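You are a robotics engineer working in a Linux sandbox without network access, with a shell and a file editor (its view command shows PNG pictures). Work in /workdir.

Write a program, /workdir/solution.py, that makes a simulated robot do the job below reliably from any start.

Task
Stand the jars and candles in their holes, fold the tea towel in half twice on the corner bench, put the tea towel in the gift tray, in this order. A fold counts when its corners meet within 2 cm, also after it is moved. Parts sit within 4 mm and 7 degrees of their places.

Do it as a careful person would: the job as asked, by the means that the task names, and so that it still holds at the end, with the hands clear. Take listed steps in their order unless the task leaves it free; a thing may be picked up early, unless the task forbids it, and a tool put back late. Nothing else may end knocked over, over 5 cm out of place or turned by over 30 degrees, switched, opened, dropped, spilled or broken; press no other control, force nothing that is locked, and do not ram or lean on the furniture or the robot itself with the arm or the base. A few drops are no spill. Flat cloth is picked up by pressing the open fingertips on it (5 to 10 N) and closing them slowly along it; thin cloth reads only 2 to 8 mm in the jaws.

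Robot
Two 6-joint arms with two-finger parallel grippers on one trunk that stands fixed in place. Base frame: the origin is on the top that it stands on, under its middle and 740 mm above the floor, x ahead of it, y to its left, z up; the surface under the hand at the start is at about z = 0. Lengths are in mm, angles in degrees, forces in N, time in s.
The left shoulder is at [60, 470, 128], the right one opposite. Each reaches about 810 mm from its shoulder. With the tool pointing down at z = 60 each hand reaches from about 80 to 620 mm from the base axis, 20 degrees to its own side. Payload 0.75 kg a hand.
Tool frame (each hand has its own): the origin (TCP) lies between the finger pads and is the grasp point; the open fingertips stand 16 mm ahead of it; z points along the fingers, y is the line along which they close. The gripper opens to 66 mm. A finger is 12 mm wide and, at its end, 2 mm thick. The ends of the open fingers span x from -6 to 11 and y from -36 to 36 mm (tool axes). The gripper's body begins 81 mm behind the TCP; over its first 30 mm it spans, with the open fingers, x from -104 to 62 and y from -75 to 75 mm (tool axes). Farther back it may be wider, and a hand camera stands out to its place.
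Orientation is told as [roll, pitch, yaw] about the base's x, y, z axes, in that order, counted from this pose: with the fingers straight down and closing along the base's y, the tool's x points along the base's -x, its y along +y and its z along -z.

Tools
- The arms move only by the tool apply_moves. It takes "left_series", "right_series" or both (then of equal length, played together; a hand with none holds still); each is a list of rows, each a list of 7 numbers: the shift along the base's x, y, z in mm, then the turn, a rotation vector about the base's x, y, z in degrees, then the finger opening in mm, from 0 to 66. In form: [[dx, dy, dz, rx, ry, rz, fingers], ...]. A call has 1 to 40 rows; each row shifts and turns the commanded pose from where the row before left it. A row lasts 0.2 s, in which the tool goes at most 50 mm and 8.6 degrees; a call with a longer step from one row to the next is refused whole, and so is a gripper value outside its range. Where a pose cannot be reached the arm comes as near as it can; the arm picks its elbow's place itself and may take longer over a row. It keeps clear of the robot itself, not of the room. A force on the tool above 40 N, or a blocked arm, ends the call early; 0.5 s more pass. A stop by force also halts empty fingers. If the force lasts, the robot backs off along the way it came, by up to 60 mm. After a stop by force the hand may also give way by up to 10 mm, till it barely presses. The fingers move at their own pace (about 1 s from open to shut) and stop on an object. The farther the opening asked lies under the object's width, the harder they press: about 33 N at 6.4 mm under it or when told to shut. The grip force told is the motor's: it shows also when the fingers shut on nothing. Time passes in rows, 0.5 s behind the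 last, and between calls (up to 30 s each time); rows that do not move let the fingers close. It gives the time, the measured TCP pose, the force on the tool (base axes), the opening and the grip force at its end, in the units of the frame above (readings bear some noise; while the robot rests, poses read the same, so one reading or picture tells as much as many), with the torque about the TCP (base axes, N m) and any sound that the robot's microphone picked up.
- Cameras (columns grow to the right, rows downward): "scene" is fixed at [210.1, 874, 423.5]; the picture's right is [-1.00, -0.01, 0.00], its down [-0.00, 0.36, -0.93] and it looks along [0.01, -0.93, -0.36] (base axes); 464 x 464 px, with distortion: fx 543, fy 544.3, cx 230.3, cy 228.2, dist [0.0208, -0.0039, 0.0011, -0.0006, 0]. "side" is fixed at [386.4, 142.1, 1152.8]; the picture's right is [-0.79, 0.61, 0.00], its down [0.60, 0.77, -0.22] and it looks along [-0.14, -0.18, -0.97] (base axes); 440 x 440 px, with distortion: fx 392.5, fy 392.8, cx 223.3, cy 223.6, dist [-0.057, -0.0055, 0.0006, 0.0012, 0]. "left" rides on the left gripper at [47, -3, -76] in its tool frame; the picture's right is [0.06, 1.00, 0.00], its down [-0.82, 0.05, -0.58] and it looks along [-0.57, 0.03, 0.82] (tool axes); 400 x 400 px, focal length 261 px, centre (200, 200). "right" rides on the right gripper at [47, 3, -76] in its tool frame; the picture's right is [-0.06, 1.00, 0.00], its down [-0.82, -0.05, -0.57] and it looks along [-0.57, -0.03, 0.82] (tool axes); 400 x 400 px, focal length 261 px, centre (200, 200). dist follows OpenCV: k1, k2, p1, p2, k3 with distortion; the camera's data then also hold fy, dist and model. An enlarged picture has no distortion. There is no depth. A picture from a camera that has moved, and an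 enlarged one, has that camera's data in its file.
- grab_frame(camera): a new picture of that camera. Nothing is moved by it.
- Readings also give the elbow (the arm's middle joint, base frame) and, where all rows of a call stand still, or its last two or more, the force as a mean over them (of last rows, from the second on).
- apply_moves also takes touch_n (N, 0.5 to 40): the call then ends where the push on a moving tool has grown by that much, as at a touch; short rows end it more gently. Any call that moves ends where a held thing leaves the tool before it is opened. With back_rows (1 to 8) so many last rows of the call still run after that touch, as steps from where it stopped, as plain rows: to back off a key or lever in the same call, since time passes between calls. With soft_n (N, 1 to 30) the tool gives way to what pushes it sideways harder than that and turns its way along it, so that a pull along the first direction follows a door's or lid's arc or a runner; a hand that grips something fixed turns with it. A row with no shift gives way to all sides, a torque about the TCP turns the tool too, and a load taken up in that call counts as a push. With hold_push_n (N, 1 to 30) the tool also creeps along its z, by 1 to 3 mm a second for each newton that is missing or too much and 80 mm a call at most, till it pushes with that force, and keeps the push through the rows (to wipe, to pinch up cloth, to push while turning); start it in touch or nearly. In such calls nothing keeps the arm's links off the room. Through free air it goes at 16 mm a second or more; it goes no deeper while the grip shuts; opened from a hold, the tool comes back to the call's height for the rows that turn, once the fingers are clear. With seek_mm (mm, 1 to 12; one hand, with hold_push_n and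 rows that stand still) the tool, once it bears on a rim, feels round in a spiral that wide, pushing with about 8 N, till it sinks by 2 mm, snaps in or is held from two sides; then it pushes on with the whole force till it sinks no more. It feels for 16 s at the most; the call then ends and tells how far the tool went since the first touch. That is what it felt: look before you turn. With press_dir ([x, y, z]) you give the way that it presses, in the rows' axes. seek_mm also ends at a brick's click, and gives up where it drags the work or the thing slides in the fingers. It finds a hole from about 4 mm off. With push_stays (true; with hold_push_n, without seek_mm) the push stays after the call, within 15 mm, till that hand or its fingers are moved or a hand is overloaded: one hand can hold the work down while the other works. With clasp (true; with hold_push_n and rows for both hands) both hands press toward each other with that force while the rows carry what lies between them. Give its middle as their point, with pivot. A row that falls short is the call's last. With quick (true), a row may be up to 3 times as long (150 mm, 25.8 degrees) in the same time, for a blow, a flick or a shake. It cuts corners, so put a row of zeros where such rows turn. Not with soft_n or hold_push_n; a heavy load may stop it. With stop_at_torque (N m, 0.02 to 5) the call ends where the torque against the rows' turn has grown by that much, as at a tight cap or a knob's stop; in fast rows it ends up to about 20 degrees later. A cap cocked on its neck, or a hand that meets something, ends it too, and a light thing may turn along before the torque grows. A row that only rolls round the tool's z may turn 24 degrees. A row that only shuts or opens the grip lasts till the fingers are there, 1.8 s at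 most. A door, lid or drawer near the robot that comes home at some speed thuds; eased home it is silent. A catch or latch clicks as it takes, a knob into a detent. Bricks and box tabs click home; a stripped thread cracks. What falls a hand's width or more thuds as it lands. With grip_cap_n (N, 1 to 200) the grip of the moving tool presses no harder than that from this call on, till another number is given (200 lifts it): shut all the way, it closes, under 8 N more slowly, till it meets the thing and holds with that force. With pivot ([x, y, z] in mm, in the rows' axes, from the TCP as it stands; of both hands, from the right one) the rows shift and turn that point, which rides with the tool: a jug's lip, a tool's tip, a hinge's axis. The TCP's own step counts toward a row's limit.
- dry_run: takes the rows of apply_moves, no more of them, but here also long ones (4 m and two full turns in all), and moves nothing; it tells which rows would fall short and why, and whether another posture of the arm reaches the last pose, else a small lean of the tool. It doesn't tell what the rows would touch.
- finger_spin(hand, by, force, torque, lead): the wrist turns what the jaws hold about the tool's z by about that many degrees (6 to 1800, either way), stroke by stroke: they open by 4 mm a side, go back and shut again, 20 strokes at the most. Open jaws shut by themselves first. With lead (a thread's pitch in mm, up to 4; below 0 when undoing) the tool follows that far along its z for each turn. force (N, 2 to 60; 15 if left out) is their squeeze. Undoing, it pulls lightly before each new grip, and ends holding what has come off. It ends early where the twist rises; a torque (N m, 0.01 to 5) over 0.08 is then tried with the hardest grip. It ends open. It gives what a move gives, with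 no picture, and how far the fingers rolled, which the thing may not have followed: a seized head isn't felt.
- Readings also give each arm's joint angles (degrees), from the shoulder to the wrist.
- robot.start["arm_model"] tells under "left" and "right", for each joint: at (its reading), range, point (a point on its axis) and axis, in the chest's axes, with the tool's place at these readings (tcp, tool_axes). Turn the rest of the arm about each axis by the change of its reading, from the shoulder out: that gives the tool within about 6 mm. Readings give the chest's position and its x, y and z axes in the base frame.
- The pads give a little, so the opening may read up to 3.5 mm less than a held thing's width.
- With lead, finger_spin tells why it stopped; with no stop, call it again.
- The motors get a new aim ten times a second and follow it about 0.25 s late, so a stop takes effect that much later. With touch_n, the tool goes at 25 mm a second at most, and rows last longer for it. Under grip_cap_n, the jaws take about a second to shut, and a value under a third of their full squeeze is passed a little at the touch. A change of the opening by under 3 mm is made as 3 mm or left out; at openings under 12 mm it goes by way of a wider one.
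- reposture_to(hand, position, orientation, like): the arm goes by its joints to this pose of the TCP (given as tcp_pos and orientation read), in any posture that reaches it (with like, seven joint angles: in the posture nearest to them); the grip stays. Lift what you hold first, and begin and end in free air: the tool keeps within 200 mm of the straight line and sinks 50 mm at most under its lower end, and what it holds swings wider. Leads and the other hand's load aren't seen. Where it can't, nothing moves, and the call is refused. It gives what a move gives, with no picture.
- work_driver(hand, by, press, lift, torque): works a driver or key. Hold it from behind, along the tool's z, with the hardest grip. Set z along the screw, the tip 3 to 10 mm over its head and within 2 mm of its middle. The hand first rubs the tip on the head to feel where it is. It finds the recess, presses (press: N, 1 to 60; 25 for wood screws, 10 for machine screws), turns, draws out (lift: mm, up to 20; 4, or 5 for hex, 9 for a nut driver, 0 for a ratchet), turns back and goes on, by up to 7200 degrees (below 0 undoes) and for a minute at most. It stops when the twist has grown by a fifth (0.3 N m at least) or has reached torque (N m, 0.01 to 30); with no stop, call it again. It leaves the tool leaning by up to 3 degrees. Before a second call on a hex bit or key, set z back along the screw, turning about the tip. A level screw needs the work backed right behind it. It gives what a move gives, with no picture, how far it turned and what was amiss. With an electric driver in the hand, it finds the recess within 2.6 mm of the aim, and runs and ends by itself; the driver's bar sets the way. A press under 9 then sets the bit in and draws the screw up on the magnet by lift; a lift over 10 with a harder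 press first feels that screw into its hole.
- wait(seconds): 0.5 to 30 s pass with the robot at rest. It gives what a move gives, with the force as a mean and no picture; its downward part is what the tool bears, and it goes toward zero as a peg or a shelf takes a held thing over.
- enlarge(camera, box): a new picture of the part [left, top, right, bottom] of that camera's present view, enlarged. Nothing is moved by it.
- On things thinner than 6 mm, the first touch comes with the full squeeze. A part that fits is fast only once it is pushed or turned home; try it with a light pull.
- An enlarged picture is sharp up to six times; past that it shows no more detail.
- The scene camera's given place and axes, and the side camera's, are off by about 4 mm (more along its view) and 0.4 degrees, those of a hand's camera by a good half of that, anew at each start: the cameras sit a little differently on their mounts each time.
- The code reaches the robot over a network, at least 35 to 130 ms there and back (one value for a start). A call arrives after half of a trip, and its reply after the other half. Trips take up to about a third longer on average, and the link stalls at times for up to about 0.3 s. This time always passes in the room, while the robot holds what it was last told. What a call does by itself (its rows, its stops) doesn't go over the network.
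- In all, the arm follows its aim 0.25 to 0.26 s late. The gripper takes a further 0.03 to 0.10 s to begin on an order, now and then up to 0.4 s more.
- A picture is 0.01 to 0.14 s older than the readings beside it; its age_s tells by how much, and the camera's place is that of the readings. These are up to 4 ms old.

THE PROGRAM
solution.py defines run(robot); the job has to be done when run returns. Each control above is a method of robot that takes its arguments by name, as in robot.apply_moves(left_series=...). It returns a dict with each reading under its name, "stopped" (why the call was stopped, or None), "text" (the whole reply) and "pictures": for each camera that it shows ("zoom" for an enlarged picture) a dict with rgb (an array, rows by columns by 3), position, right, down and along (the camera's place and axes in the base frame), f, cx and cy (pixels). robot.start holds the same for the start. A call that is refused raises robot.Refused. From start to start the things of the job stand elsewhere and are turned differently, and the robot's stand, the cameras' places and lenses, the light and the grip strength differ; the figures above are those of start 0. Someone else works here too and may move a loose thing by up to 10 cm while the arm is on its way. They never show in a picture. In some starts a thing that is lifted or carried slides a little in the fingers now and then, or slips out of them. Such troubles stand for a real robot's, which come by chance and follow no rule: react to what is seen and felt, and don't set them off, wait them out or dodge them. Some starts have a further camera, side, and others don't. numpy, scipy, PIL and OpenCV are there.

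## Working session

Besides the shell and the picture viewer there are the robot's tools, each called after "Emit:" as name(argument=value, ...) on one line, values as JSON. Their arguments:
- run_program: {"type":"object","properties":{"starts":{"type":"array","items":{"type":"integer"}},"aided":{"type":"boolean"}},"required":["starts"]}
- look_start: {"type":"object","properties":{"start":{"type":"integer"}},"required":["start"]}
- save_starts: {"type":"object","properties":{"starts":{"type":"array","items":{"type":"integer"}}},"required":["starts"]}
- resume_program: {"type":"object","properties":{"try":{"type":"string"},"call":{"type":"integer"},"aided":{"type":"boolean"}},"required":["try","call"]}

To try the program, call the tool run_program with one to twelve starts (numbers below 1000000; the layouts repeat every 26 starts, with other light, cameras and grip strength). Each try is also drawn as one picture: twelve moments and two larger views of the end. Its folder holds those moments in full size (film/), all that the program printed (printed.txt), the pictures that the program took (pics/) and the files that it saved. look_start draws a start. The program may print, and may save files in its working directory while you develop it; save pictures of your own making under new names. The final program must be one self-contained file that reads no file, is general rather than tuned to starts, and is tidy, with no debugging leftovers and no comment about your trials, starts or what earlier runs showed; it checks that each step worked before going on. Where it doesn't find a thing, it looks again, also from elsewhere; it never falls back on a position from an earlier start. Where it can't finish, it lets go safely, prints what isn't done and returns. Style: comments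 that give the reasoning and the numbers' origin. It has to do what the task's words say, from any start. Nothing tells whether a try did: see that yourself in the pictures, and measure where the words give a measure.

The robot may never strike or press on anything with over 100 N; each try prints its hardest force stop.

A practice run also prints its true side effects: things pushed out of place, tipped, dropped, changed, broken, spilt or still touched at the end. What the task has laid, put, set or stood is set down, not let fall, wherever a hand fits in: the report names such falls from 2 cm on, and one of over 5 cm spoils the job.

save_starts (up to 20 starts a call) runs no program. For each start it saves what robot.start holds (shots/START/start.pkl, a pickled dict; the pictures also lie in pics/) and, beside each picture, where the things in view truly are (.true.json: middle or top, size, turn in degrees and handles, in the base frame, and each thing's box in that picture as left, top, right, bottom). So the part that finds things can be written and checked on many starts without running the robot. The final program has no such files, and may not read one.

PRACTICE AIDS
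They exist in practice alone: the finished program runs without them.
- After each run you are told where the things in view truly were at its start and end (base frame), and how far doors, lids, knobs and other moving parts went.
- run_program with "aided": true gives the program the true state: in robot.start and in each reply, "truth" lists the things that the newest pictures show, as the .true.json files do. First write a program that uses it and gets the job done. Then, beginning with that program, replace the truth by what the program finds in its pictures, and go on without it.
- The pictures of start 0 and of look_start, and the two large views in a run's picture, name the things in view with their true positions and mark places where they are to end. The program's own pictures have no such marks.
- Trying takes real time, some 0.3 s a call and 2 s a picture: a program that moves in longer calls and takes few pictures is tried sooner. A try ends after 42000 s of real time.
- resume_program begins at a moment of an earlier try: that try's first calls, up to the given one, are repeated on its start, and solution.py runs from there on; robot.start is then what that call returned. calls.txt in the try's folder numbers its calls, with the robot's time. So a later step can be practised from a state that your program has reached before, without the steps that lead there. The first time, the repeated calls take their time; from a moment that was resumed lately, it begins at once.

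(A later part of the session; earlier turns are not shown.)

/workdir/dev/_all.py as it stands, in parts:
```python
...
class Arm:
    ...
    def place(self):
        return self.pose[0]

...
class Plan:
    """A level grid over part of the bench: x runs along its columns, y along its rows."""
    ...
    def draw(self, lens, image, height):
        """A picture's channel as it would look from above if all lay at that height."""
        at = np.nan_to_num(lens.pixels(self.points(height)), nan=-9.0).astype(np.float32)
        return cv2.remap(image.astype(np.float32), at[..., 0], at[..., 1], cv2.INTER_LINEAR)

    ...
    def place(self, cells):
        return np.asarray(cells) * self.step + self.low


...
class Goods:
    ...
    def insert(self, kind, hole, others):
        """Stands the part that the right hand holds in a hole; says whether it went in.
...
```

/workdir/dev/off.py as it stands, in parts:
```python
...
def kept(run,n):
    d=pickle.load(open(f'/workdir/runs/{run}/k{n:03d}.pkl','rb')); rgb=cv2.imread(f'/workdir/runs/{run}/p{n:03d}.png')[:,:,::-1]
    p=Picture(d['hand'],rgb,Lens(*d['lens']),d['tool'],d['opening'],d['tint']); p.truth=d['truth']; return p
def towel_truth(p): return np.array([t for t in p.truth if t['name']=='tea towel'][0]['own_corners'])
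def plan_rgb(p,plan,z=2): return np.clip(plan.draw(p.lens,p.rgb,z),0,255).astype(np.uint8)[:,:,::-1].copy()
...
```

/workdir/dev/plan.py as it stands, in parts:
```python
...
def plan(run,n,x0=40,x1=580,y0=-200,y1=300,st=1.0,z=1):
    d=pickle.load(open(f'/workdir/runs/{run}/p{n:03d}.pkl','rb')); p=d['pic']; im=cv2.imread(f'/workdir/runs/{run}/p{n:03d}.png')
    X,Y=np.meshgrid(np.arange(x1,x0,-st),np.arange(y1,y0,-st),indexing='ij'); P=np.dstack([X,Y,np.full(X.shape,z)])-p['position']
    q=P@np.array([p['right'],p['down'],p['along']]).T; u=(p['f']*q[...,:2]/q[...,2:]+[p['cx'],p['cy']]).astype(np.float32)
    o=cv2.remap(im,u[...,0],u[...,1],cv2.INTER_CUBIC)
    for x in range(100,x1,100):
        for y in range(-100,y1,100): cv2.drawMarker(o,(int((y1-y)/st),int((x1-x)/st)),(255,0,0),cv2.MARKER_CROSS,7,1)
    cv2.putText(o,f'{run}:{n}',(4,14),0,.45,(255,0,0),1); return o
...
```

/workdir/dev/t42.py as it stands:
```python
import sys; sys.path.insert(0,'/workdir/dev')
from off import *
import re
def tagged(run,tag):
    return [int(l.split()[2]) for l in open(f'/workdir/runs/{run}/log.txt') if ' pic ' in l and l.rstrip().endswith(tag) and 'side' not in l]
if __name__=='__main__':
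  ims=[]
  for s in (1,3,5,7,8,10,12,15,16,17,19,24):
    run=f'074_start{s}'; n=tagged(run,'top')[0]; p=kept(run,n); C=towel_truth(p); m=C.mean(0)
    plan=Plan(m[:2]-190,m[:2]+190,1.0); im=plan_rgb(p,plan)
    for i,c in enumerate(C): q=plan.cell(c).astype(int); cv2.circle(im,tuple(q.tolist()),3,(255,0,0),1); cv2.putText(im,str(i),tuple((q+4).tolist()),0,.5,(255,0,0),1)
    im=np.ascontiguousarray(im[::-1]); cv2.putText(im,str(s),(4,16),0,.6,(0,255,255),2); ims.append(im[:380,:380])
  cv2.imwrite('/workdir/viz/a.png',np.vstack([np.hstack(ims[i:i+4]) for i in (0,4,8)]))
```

```bash
cd /workdir; cat > dev/t44.py <<'E'
import sys; sys.path.insert(0,'/workdir/dev')
from t42 import *
run='078_start2'; p=kept(run,tagged(run,'close')[0]); plan=Plan((170,50),(330,200),.2); im=plan_rgb(p,plan)
red=plan.draw(p.lens,-p.yellow,2); gr=plan.draw(p.lens,-p.redness,2)
for name,m in (('red',plan.draw(p.lens,p.rgb[...,1],2)<100),):
    n,lab,st,cen=cv2.connectedComponentsWithStats(m.astype(np.uint8))
    for i in range(1,n):
        if st[i,4]*.04>200:
            c=cv2.findContours((lab==i).astype(np.uint8),0,1)[0][0]; ap=cv2.approxPolyDP(c,5,True)[:,0]
            print(round(st[i,4]*.04),plan.place(cen[i]),np.round((ap-cen[i])*.2,1).tolist(), np.median(p.yellow[:1]))
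            print('  colours',[round(float(np.median(plan.draw(p.lens,ch,2)[lab==i])),2) for ch in (p.warmth,p.yellow,p.redness)])
print(towel_truth(p))
cv2.imwrite('/workdir/viz/a.png',im[::-1])
E
python3 dev/t44.py
```

```text
1631 [187.92  71.13] [[39.1, -21.1], [-17.9, -21.1], [-17.9, 49.7], [16.7, -12.7], [24.9, -13.3], [25.7, -7.9], [31.9, -7.9], [32.1, -13.1], [44.9, -12.9]] -0.005354952
  colours [0.0, 0.0, 0.0]
1439 [306.93  63.86] [[-42.3, -13.9], [-37.7, -10.9], [-41.3, -5.5], [-28.9, -5.3], [-28.5, -0.7], [-21.5, -0.5], [22.9, 28.3], [22.9, -13.9]] -0.005354952
  colours [0.0, 0.0, 0.0]
675 [217.06 110.39] [[-0.5, -26.2], [-8.9, -11.2], [-4.5, -10.4], [-12.5, 1.0], [-6.9, 1.8], [-15.9, 13.6], [-3.3, 14.0], [-3.1, 19.2], [3.1, 19.0], [3.5, 13.8], [16.1, 13.6], [6.9, 1.4], [12.5, 0.8], [4.3, -10.4], [8.5, -11.2]] -0.005354952
  colours [-0.39, 0.6, -0.49]
652 [281.84 110.22] [[-0.8, -25.8], [-8.8, -11.0], [-4.6, -10.4], [-11.8, 0.8], [-6.6, 1.6], [-15.6, 14.0], [-3.4, 13.4], [-3.0, 18.6], [3.0, 18.8], [3.6, 13.6], [15.8, 14.0], [7.2, 2.0], [12.4, 1.2], [4.2, -10.0], [8.4, -10.6]] -0.005354952
  colours [0.91, -1.09, 1.0]
4951 [250.91 174.63] [[78.9, -45.8], [74.3, -42.6], [69.1, -30.0], [60.1, -19.4], [26.3, -21.0], [-67.1, -20.0], [-67.7, -16.6], [-80.9, -25.4], [-80.9, 25.2], [-4.7, 25.2], [-57.7, -10.0], [9.5, -11.6], [53.5, -9.6], [27.5, 25.2], [78.9, 25.2]] -0.005354952
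  colours [0.0, 0.0, 0.0]
[[ 445.  188.    1.]
 [ 189.  177.    1.]
 [ 193. -100.    1.]
 [ 463.  -67.    3.]]
```

View /workdir/viz/a.png

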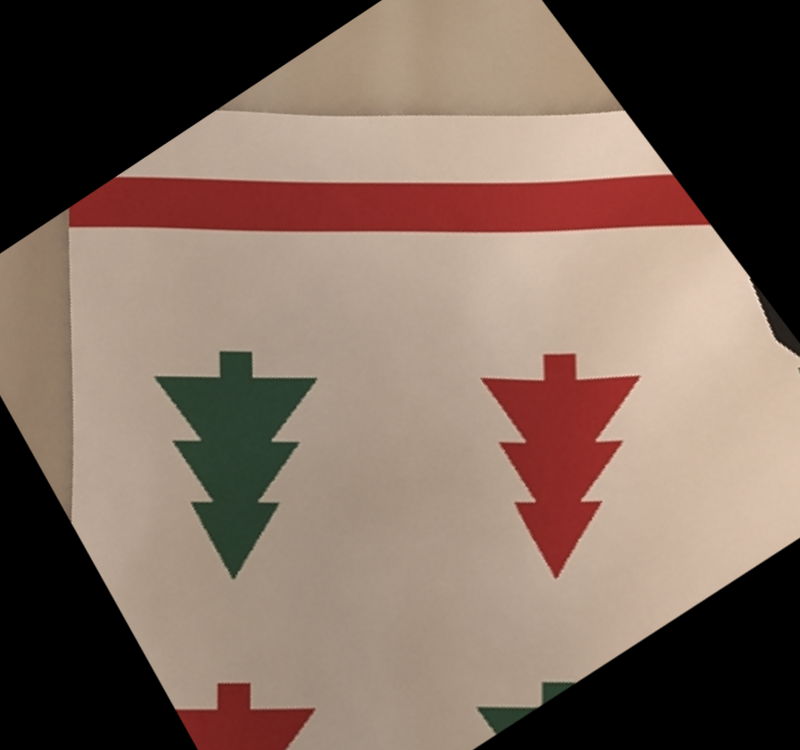

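```bash
cd /workdir && ls src exp dev && wc -l src/* exp/common.py && cat src/10_core.py src/15_bias.py src/20_motion.py
```

```text
dev:
__pycache__
_all.py
build.py
devlib.py
grid.py
kin.py
mont.py
off.py
plan.py
plot.py
sel.sh
servo2.pkl
summ.py
t1.py
t10.py
t11.py
t12.py
t13.py
t2.py
t20.py
t21.py
t22.py
t23.py
t24.py
t25.py
t26.py
t27.py
t28.py
t3.py
t30.py
t4.py
t40.py
t41.py
t42.py
t43.py
t44.py
t5.py
t6.py
t7.py
t8.py
t9.py
tile.py
tips.py
trayfit0.py
traygeo.py
v.sh
xlib.py
z.sh

exp:
common.py
e1.py
e2.py
e3.py
e4.py
e5.py
e6.py
e7.py
f1.py
f2.py
f3.py
f4.py
f5.py
f6.py
g1.py
h1.py
h2.py
h3.py
spy_parts.py
spy_track.py

src:
10_core.py
15_bias.py
20_motion.py
30_picture.py
40_tray.py
45_eyes.py
50_survey.py
55_parts_sight.py
60_parts.py
  152 src/10_core.py
   39 src/15_bias.py
  189 src/20_motion.py
  212 src/30_picture.py
  175 src/40_tray.py
  129 src/45_eyes.py
   46 src/50_survey.py
  148 src/55_parts_sight.py
  235 src/60_parts.py
  284 exp/common.py
 1609 total
from itertools import combinations, product

import numpy as np
import cv2
from scipy import ndimage
from scipy.optimize import least_squares, linear_sum_assignment
from scipy.spatial.transform import Rotation, Slerp

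# All lengths are in mm, all angles in degrees, all places in the base frame.

LEFT, RIGHT = "left", "right"
HANDS = (LEFT, RIGHT)
SIDE = {LEFT: 1, RIGHT: -1}
OTHER = {LEFT: RIGHT, RIGHT: LEFT}
UP = np.array([0.0, 0.0, 1.0])


class Trouble(Exception):
    """A step did not work, and trying it again did not help."""


# ---------------------------------------------------------------- geometry

def vec(*parts):
    return np.hstack(parts).astype(float)


def norm(v):
    return float(np.linalg.norm(v))


def unit(v):
    return np.asarray(v, float) / max(norm(v), 1e-9)


def wrap(angle):
    return (angle + 180.0) % 360.0 - 180.0


def heading(v):
    return float(np.degrees(np.arctan2(v[1], v[0])))


def toward(angle):
    return np.array([np.cos(np.radians(angle)), np.sin(np.radians(angle)), 0.0])


def turn(rotvec):
    return cv2.Rodrigues(np.radians(np.asarray(rotvec, float)))[0]


def rotvec(matrix):
    return Rotation.from_matrix(matrix).as_rotvec(degrees=True)


def turn_y(angle):
    return turn([0, angle, 0])


def turn_z(angle):
    return turn([0, 0, angle])


FINGERS_DOWN = np.diag([-1.0, 1.0, -1.0])


def tool_axes(yaw, lean=0.0):
    """Tool axes with the hand camera facing `yaw` and the fingers leaning that way by `lean`.

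    The lean is about the closing line, so both fingertips stay at one height."""
    return turn_z(yaw) @ turn_y(-lean) @ FINGERS_DOWN


# ---------------------------------------------------------------- arm kinematics

# From robot.start["arm_model"]: the elbow lies 300 mm along and 60 mm ahead of the upper arm,
# the wrist's middle 300 mm beyond it and the TCP 200 mm beyond that.
SHOULDER = {hand: vec(60, 470 * SIDE[hand], 128) for hand in HANDS}
UPPER_ARM, FOREARM, HAND_LENGTH = vec(60, 0, 300), 300.0, 200.0
FINGERTIP = 16.0
# The joints' ranges with a margin. The shoulder leans back by 28 degrees at most, which keeps
# the elbow off the wall and the cabinet; the wrist stays off its singular straight posture.
JOINT_LOW = vec(-40, -28, 19, -110, 12, -168)
JOINT_HIGH = vec(115, 67, 160, 110, 122, 168)


def links(hand, q):
    """The axes of each link, and the places of elbow, wrist and TCP, at joint angles q."""
    s = -SIDE[hand]
    frames = [turn_z(s * q[0])]
    for step in (turn_y(q[1]), turn_y(q[2]), turn_z(s * q[3]), turn_y(q[4]), turn_z(s * q[5])):
        frames.append(frames[-1] @ step)
    elbow = SHOULDER[hand] + frames[1] @ UPPER_ARM
    wrist = elbow + FOREARM * frames[2][:, 2]
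    return frames, elbow, wrist, wrist + HAND_LENGTH * frames[5][:, 2]


def joints(hand, place, axes):
    """Joint angles (elbow up) for a TCP pose; beyond reach, those of the stretched arm."""
    s = -SIDE[hand]
    w = place - HAND_LENGTH * axes[:, 2] - SHOULDER[hand]
    upper = norm(UPPER_ARM)
    bend = np.arccos(np.clip((w @ w - upper ** 2 - FOREARM ** 2) / (2 * upper * FOREARM), -1, 1))
    rise = np.arctan2(np.hypot(w[0], w[1]), w[2]) - np.arctan2(
        FOREARM * np.sin(bend), upper + FOREARM * np.cos(bend))
    q1 = np.degrees(rise - np.arctan2(UPPER_ARM[0], UPPER_ARM[2]))
    pitch = np.degrees(rise + bend)
    m = (turn_z(heading(w)) @ turn_y(pitch)).T @ axes
    return vec(s * heading(w), q1, pitch - q1, s * heading(m[:, 2]),
               np.degrees(np.arccos(np.clip(m[2, 2], -1, 1))), s * heading((-m[2, 0], m[2, 1])))


def joint_margin(hand, place, axes):
    """Degrees left to the nearest end of a joint's range; below 0 if out of reach."""
    q = joints(hand, place, axes)
    return float(min((q - JOINT_LOW).min(), (JOINT_HIGH - q).min()))


def joint_lag(hand, q):
    """How far each joint's command stands from the joint: by weight, and either way by friction.

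    Fitted to resting readings: both grow with the lever of the links that a joint carries."""
    frames, *places = links(hand, q)
    elbow, wrist, tcp = ((place - SHOULDER[hand]) @ frames[0][:, 0] / 400 for place in places)
    outer = 0.77 * wrist + 0.23 * tcp
    sag = vec(0, 0.45 * elbow + 0.9 * outer, 0.55 * (outer - elbow), 0, 0, 0)
    return -sag, vec(0.1, 0.42, 0.1, 0.06, 0.2, 0.08) + vec(0, 0.47, 0.8, 0, 0, 0) * abs(sag)


# The hand as balls (x, y, z, radius) in tool axes, from the given sizes and from pictures:
# fingertips, fingers, rail, motor, hand camera, the wide mount opposite to it, and wrist.
HAND_BALLS = np.array([[3, 0, 0, 16], [-5, 20, -35, 32], [-5, -20, -35, 32], [-10, 55, -75, 38],
                       [-10, -55, -75, 38], [-12, 0, -80, 38], [-15, 0, -115, 42], [48, 0, -78, 18],
                       [-65, 0, -120, 25], [-100, 0, -110, 28], [0, 0, -160, 45], [0, 0, -200, 45]], float)
# The trunk: a post 100 mm high, and a mast that leans back from it.
TRUNK_BALLS = np.array([[0, 0, z, 52] for z in (10, 45, 80)] + [[-0.3 * z, 0, 100 + z, 28] for z in range(30, 500, 35)])


def arm_balls(hand, place, axes):
    _, elbow, wrist, _ = links(hand, joints(hand, place, axes))
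    forearm = [vec(wrist + share * (elbow - wrist), 35) for share in np.linspace(0.15, 1, 7)]
    return np.vstack([np.c_[place + HAND_BALLS[:, :3] @ axes.T, HAND_BALLS[:, 3]], forearm])


def ball_gap(these, those):
    return float((np.linalg.norm(these[:, None, :3] - those[:, :3], axis=2) - these[:, 3:] - those[:, 3]).min())


def clearance(poses):
    """The least gap that arms in these poses leave to each other and to the trunk."""
    balls = [arm_balls(hand, *pose) for hand, pose in poses.items()]
    return min(ball_gap(these, those) for these, those in combinations(balls + [TRUNK_BALLS], 2))


# ---------------------------------------------------------------- the arms' hidden errors

def cross_matrix(v):
    return np.cross(np.eye(3), v)


class PoseBias:
    """The difference between where an arm reads its hand and where the hand truly is.

    Each link, and the arm's foot, may sit a little turned and shifted. That gives 63 terms:
    21 that turn the hand, 21 that shift it and 21 that shift it through the links' levers."""

    SPREAD = vec([1.1] * 21, [1.8] * 21, [0.3] * 21)

    def __init__(self, hand):
        self.hand = hand
        self.terms = np.zeros(len(self.SPREAD))

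    def effect(self, place, axes):
        """The matrix that takes the terms to the hand's turn and shift at this pose."""
        frames, elbow, wrist, tcp = links(self.hand, joints(self.hand, place, axes))
        frames = [np.eye(3)] + frames
        pivots = [SHOULDER[self.hand]] * 3 + [elbow] + [wrist] * 3
        levers = [np.radians(cross_matrix(pivot - tcp)) @ frame for pivot, frame in zip(pivots, frames)]
        none = np.zeros((3, 21))
        return np.block([[np.hstack(frames), none, none], [none, np.hstack(frames), np.hstack(levers)]])

    def true_pose(self, place, axes):
        error = self.effect(place, axes) @ self.terms
        return place + error[3:], turn(error[:3]) @ axes

    def read_pose(self, place, axes):
        pose = place, axes
        for _ in range(2):
            error = self.effect(*pose) @ self.terms
            pose = place - error[3:], turn(-error[:3]) @ axes
        return pose


# ---------------------------------------------------------------- moving

ROW_TIME, ROW_TURN, MAX_ROWS = 0.2, 7.8, 40
PARK = vec(300, 330, 280)


class Arm:
    """One arm: its last reading, and how far each joint's command stands ahead of it (its play).

    The command itself is never told. For each joint, a Kalman filter over the play and the
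    friction's size learns both from where the free arm comes to rest."""

    def __init__(self, hand):
        self.hand = hand
        self.play, self.friction = np.zeros(6), np.ones(6)
        self.doubt = np.tile(np.diag([1.0, 0.25 ** 2]), (6, 1, 1))
        self.asked_opening = None
        self.bias = PoseBias(hand)

    def read(self, reply):
        get = lambda name: reply[f"{self.hand}_{name}"]
        self.read_place = vec(get("tcp_pos"))
        self.read_axes = Rotation.from_euler("xyz", get("orientation"), degrees=True).as_matrix() @ FINGERS_DOWN
        self.force = vec(get("wrist_force"))
        self.opening = get("opening")
        self.grip = get("grasp_force")
        if self.asked_opening is None:
            self.asked_opening = 0.0 if self.grip > 5 else min(self.opening, 66.0)

    @property
    def pose(self):
        return self.bias.true_pose(self.read_place, self.read_axes)

    @property
    def place(self):
        return self.pose[0]

    @property
    def axes(self):
        return self.pose[1]

    def command(self, q):
        frames, _, _, tcp = links(self.hand, q + joint_lag(self.hand, q)[0] + self.play)
        return tcp, frames[5]

    def rows(self, poses, opening):
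        """Rows that take the arm through `poses` (as read), with the joints' lag allowed for."""
        q = joints(self.hand, self.read_place, self.read_axes)
        place, axes = self.command(q)
        rows, play = [], self.play
        for pose in poses:
            next_q = joints(self.hand, *pose)
            friction = joint_lag(self.hand, next_q)[1] * self.friction
            self.play = np.clip(self.play + 5 * (next_q - q), -friction, friction)
            next_place, next_axes = self.command(next_q)
            rows.append(vec(next_place - place, rotvec(next_axes @ axes.T), opening).tolist())
            q, place, axes = next_q, next_place, next_axes
        self.play = play
        return rows

    def moved(self, rows, reply, bearing):
        """Takes a move's reply; what the rows asked and the joints did not follow is their play."""
        before = expected = joints(self.hand, self.read_place, self.read_axes)
        place, axes = self.command(before)
        for row in rows:
            place, axes = place + row[:3], turn(row[3:6]) @ axes
            asked = joints(self.hand, place, axes)
            weight, friction = joint_lag(self.hand, expected)
            way = np.clip((asked - weight - expected) / (friction * self.friction), -1, 1)
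            expected = asked - weight - way * friction * self.friction
        self.read(reply)
        self.asked_opening = rows[-1][6]
        q = joints(self.hand, self.read_place, self.read_axes)
        weight, friction = joint_lag(self.hand, q)
        self.play = asked - q - weight
        if reply["stopped"]:
            self.play = np.clip(-weight, -friction, friction)
        elif not bearing:
            self.doubt[:, 0, 0] += (0.15 * friction) ** 2 * (abs(q - before).sum() / 20 + 0.1)
            for j in range(6):
                if abs(q[j] - before[j]) > 0.08 and abs(way[j]) > 0.9:
                    self.learn_play(j, np.sign(way[j]) * friction[j])
                elif abs(self.play[j]) > friction[j] * self.friction[j]:
                    self.learn_play(j, np.sign(self.play[j]) * friction[j])

    def learn_play(self, j, edge):
        """Joint j was dragged along, so its play is truly at this edge of the friction's band."""
        slopes, noise = vec(1, edge), (0.3 * abs(edge) + 0.02) ** 2
        surprise = self.play[j] - edge * self.friction[j]
        if surprise ** 2 > 6 * (slopes @ self.doubt[j] @ slopes + noise):
            # The robot has shifted the command by itself, as it does to keep up a push.
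            self.doubt[j, 0, 0] += 25 * surprise ** 2
        gain = self.doubt[j] @ slopes / (slopes @ self.doubt[j] @ slopes + noise)
        self.doubt[j] -= np.outer(gain, slopes @ self.doubt[j])
        self.play[j] -= gain[0] * surprise
        self.friction[j] = np.clip(self.friction[j] + gain[1] * surprise, 0.4, 1.8)


class Body:
    """Moves the two arms along straight lines between true poses."""

    def __init__(self, robot):
        self.robot = robot
        self.arm = {hand: Arm(hand) for hand in HANDS}
        for arm in self.arm.values():
            arm.read(robot.start)

    def apply(self, series, bearing=False, **options):
        """Plays rows for one hand or both; gives why they were stopped, or None.

        `bearing` tells that the move ends against something, which says nothing about friction."""
        parts = np.max([[np.ceil(max(norm(row[:3]) / 49.5, norm(row[3:6]) / 8.5, 1)) for row in rows]
                        for rows in series.values()], axis=0).astype(int).tolist()
        series = {hand: [[v / n for v in row[:6]] + row[6:] for row, n in zip(rows, parts) for _ in range(n)]
                  for hand, rows in series.items()}
        count = len(next(iter(series.values())))
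        for first in range(0, count, MAX_ROWS):
            part = {hand: rows[first:first + MAX_ROWS] for hand, rows in series.items()}
            reply = self.robot.apply_moves(**{f"{hand}_series": rows for hand, rows in part.items()}, **options)
            for hand, arm in self.arm.items():
                if hand in part:
                    arm.moved(part[hand], reply, bearing or "hold_push_n" in options)
                else:
                    arm.read(reply)
            self.reply = reply
            if reply["stopped"]:
                return reply["stopped"]
        return None

    def follow(self, paths, speed=220.0, opening=None, rest=1, **options):
        """Takes each hand in `paths` through its list of (place, axes), the hands in step."""
        knots = {}
        for hand, path in paths.items():
            arm = self.arm[hand]
            places, axes = zip((arm.read_place, arm.read_axes), *(arm.bias.read_pose(*pose) for pose in path))
            knots[hand] = np.array(places), Rotation.from_matrix(np.array(axes))
        length = np.max([np.maximum(np.linalg.norm(np.diff(places, axis=0), axis=1) / (speed * ROW_TIME),
                                    np.degrees((turns[1:] * turns[:-1].inv()).magnitude()) / ROW_TURN)
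                         for places, turns in knots.values()], axis=0)
        times = vec(0, np.cumsum(np.maximum(length, 1e-3)))
        ticks = np.linspace(0, times[-1], int(np.ceil(times[-1])) + 1)[1:]
        series = {}
        for hand, (places, turns) in knots.items():
            arm = self.arm[hand]
            poses = zip(np.array([np.interp(ticks, times, column) for column in places.T]).T,
                        Slerp(times, turns)(ticks).as_matrix())
            asked = arm.asked_opening if opening is None else opening
            series[hand] = arm.rows(poses, asked) + [[0] * 6 + [asked]] * rest
        return self.apply(series, **options)

    def move(self, hand, place, axes=None, **options):
        axes = self.arm[hand].axes if axes is None else axes
        return self.follow({hand: [(vec(place), axes)]}, **options)

    def travel(self, goals, height=150.0, rest=1, **options):
        """Moves to the poses in `goals`, not sideways below `height`.

        Up there the joints go straight to their goal, so no joint leaves its range on the way."""
        paths = {}
        for hand, goal in goals.items():
            ends = [(vec(place[:2], max(place[2], height)), axes) for place, axes in (self.arm[hand].pose, goal)]
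            floor = min(place[2] for place, _ in ends)
            between = [links(hand, q) for q in np.linspace(*(joints(hand, *end) for end in ends), 14)[1:-1]]
            between = [(vec(tcp[:2], max(tcp[2], floor)), frames[5]) for frames, _, _, tcp in between]
            paths[hand] = [ends[0]] + between + [ends[1], goal]
        return self.follow(paths, rest=rest, **options)

    def park(self, hands=HANDS, **options):
        return self.travel({hand: (PARK * [1, SIDE[hand], 1], tool_axes(0)) for hand in hands}, **options)

    def settle(self, goals, tolerance=2.0, tries=3, **options):
        """Moves to the poses in `goals` and takes up what the soft joints leave over."""
        for _ in range(tries):
            stopped = self.follow({hand: [pose] for hand, pose in goals.items()}, rest=1, **options)
            goals = {hand: pose for hand, pose in goals.items()
                     if norm(self.arm[hand].place - pose[0]) > tolerance}
            if stopped or not goals:
                return stopped
        return None

    def shift(self, shifts, rows=1, **options):
        """Shifts the command as it stands, as is needed while a hand bears on something."""
        return self.apply({hand: [vec(vec(by) / rows, 0, 0, 0, self.arm[hand].asked_opening).tolist()] * rows
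                           for hand, by in shifts.items()}, **options)

    def fingers(self, hands, openings, **options):
        return self.apply({hand: [[0] * 6 + [float(o)] for o in openings] for hand in hands}, **options)
```

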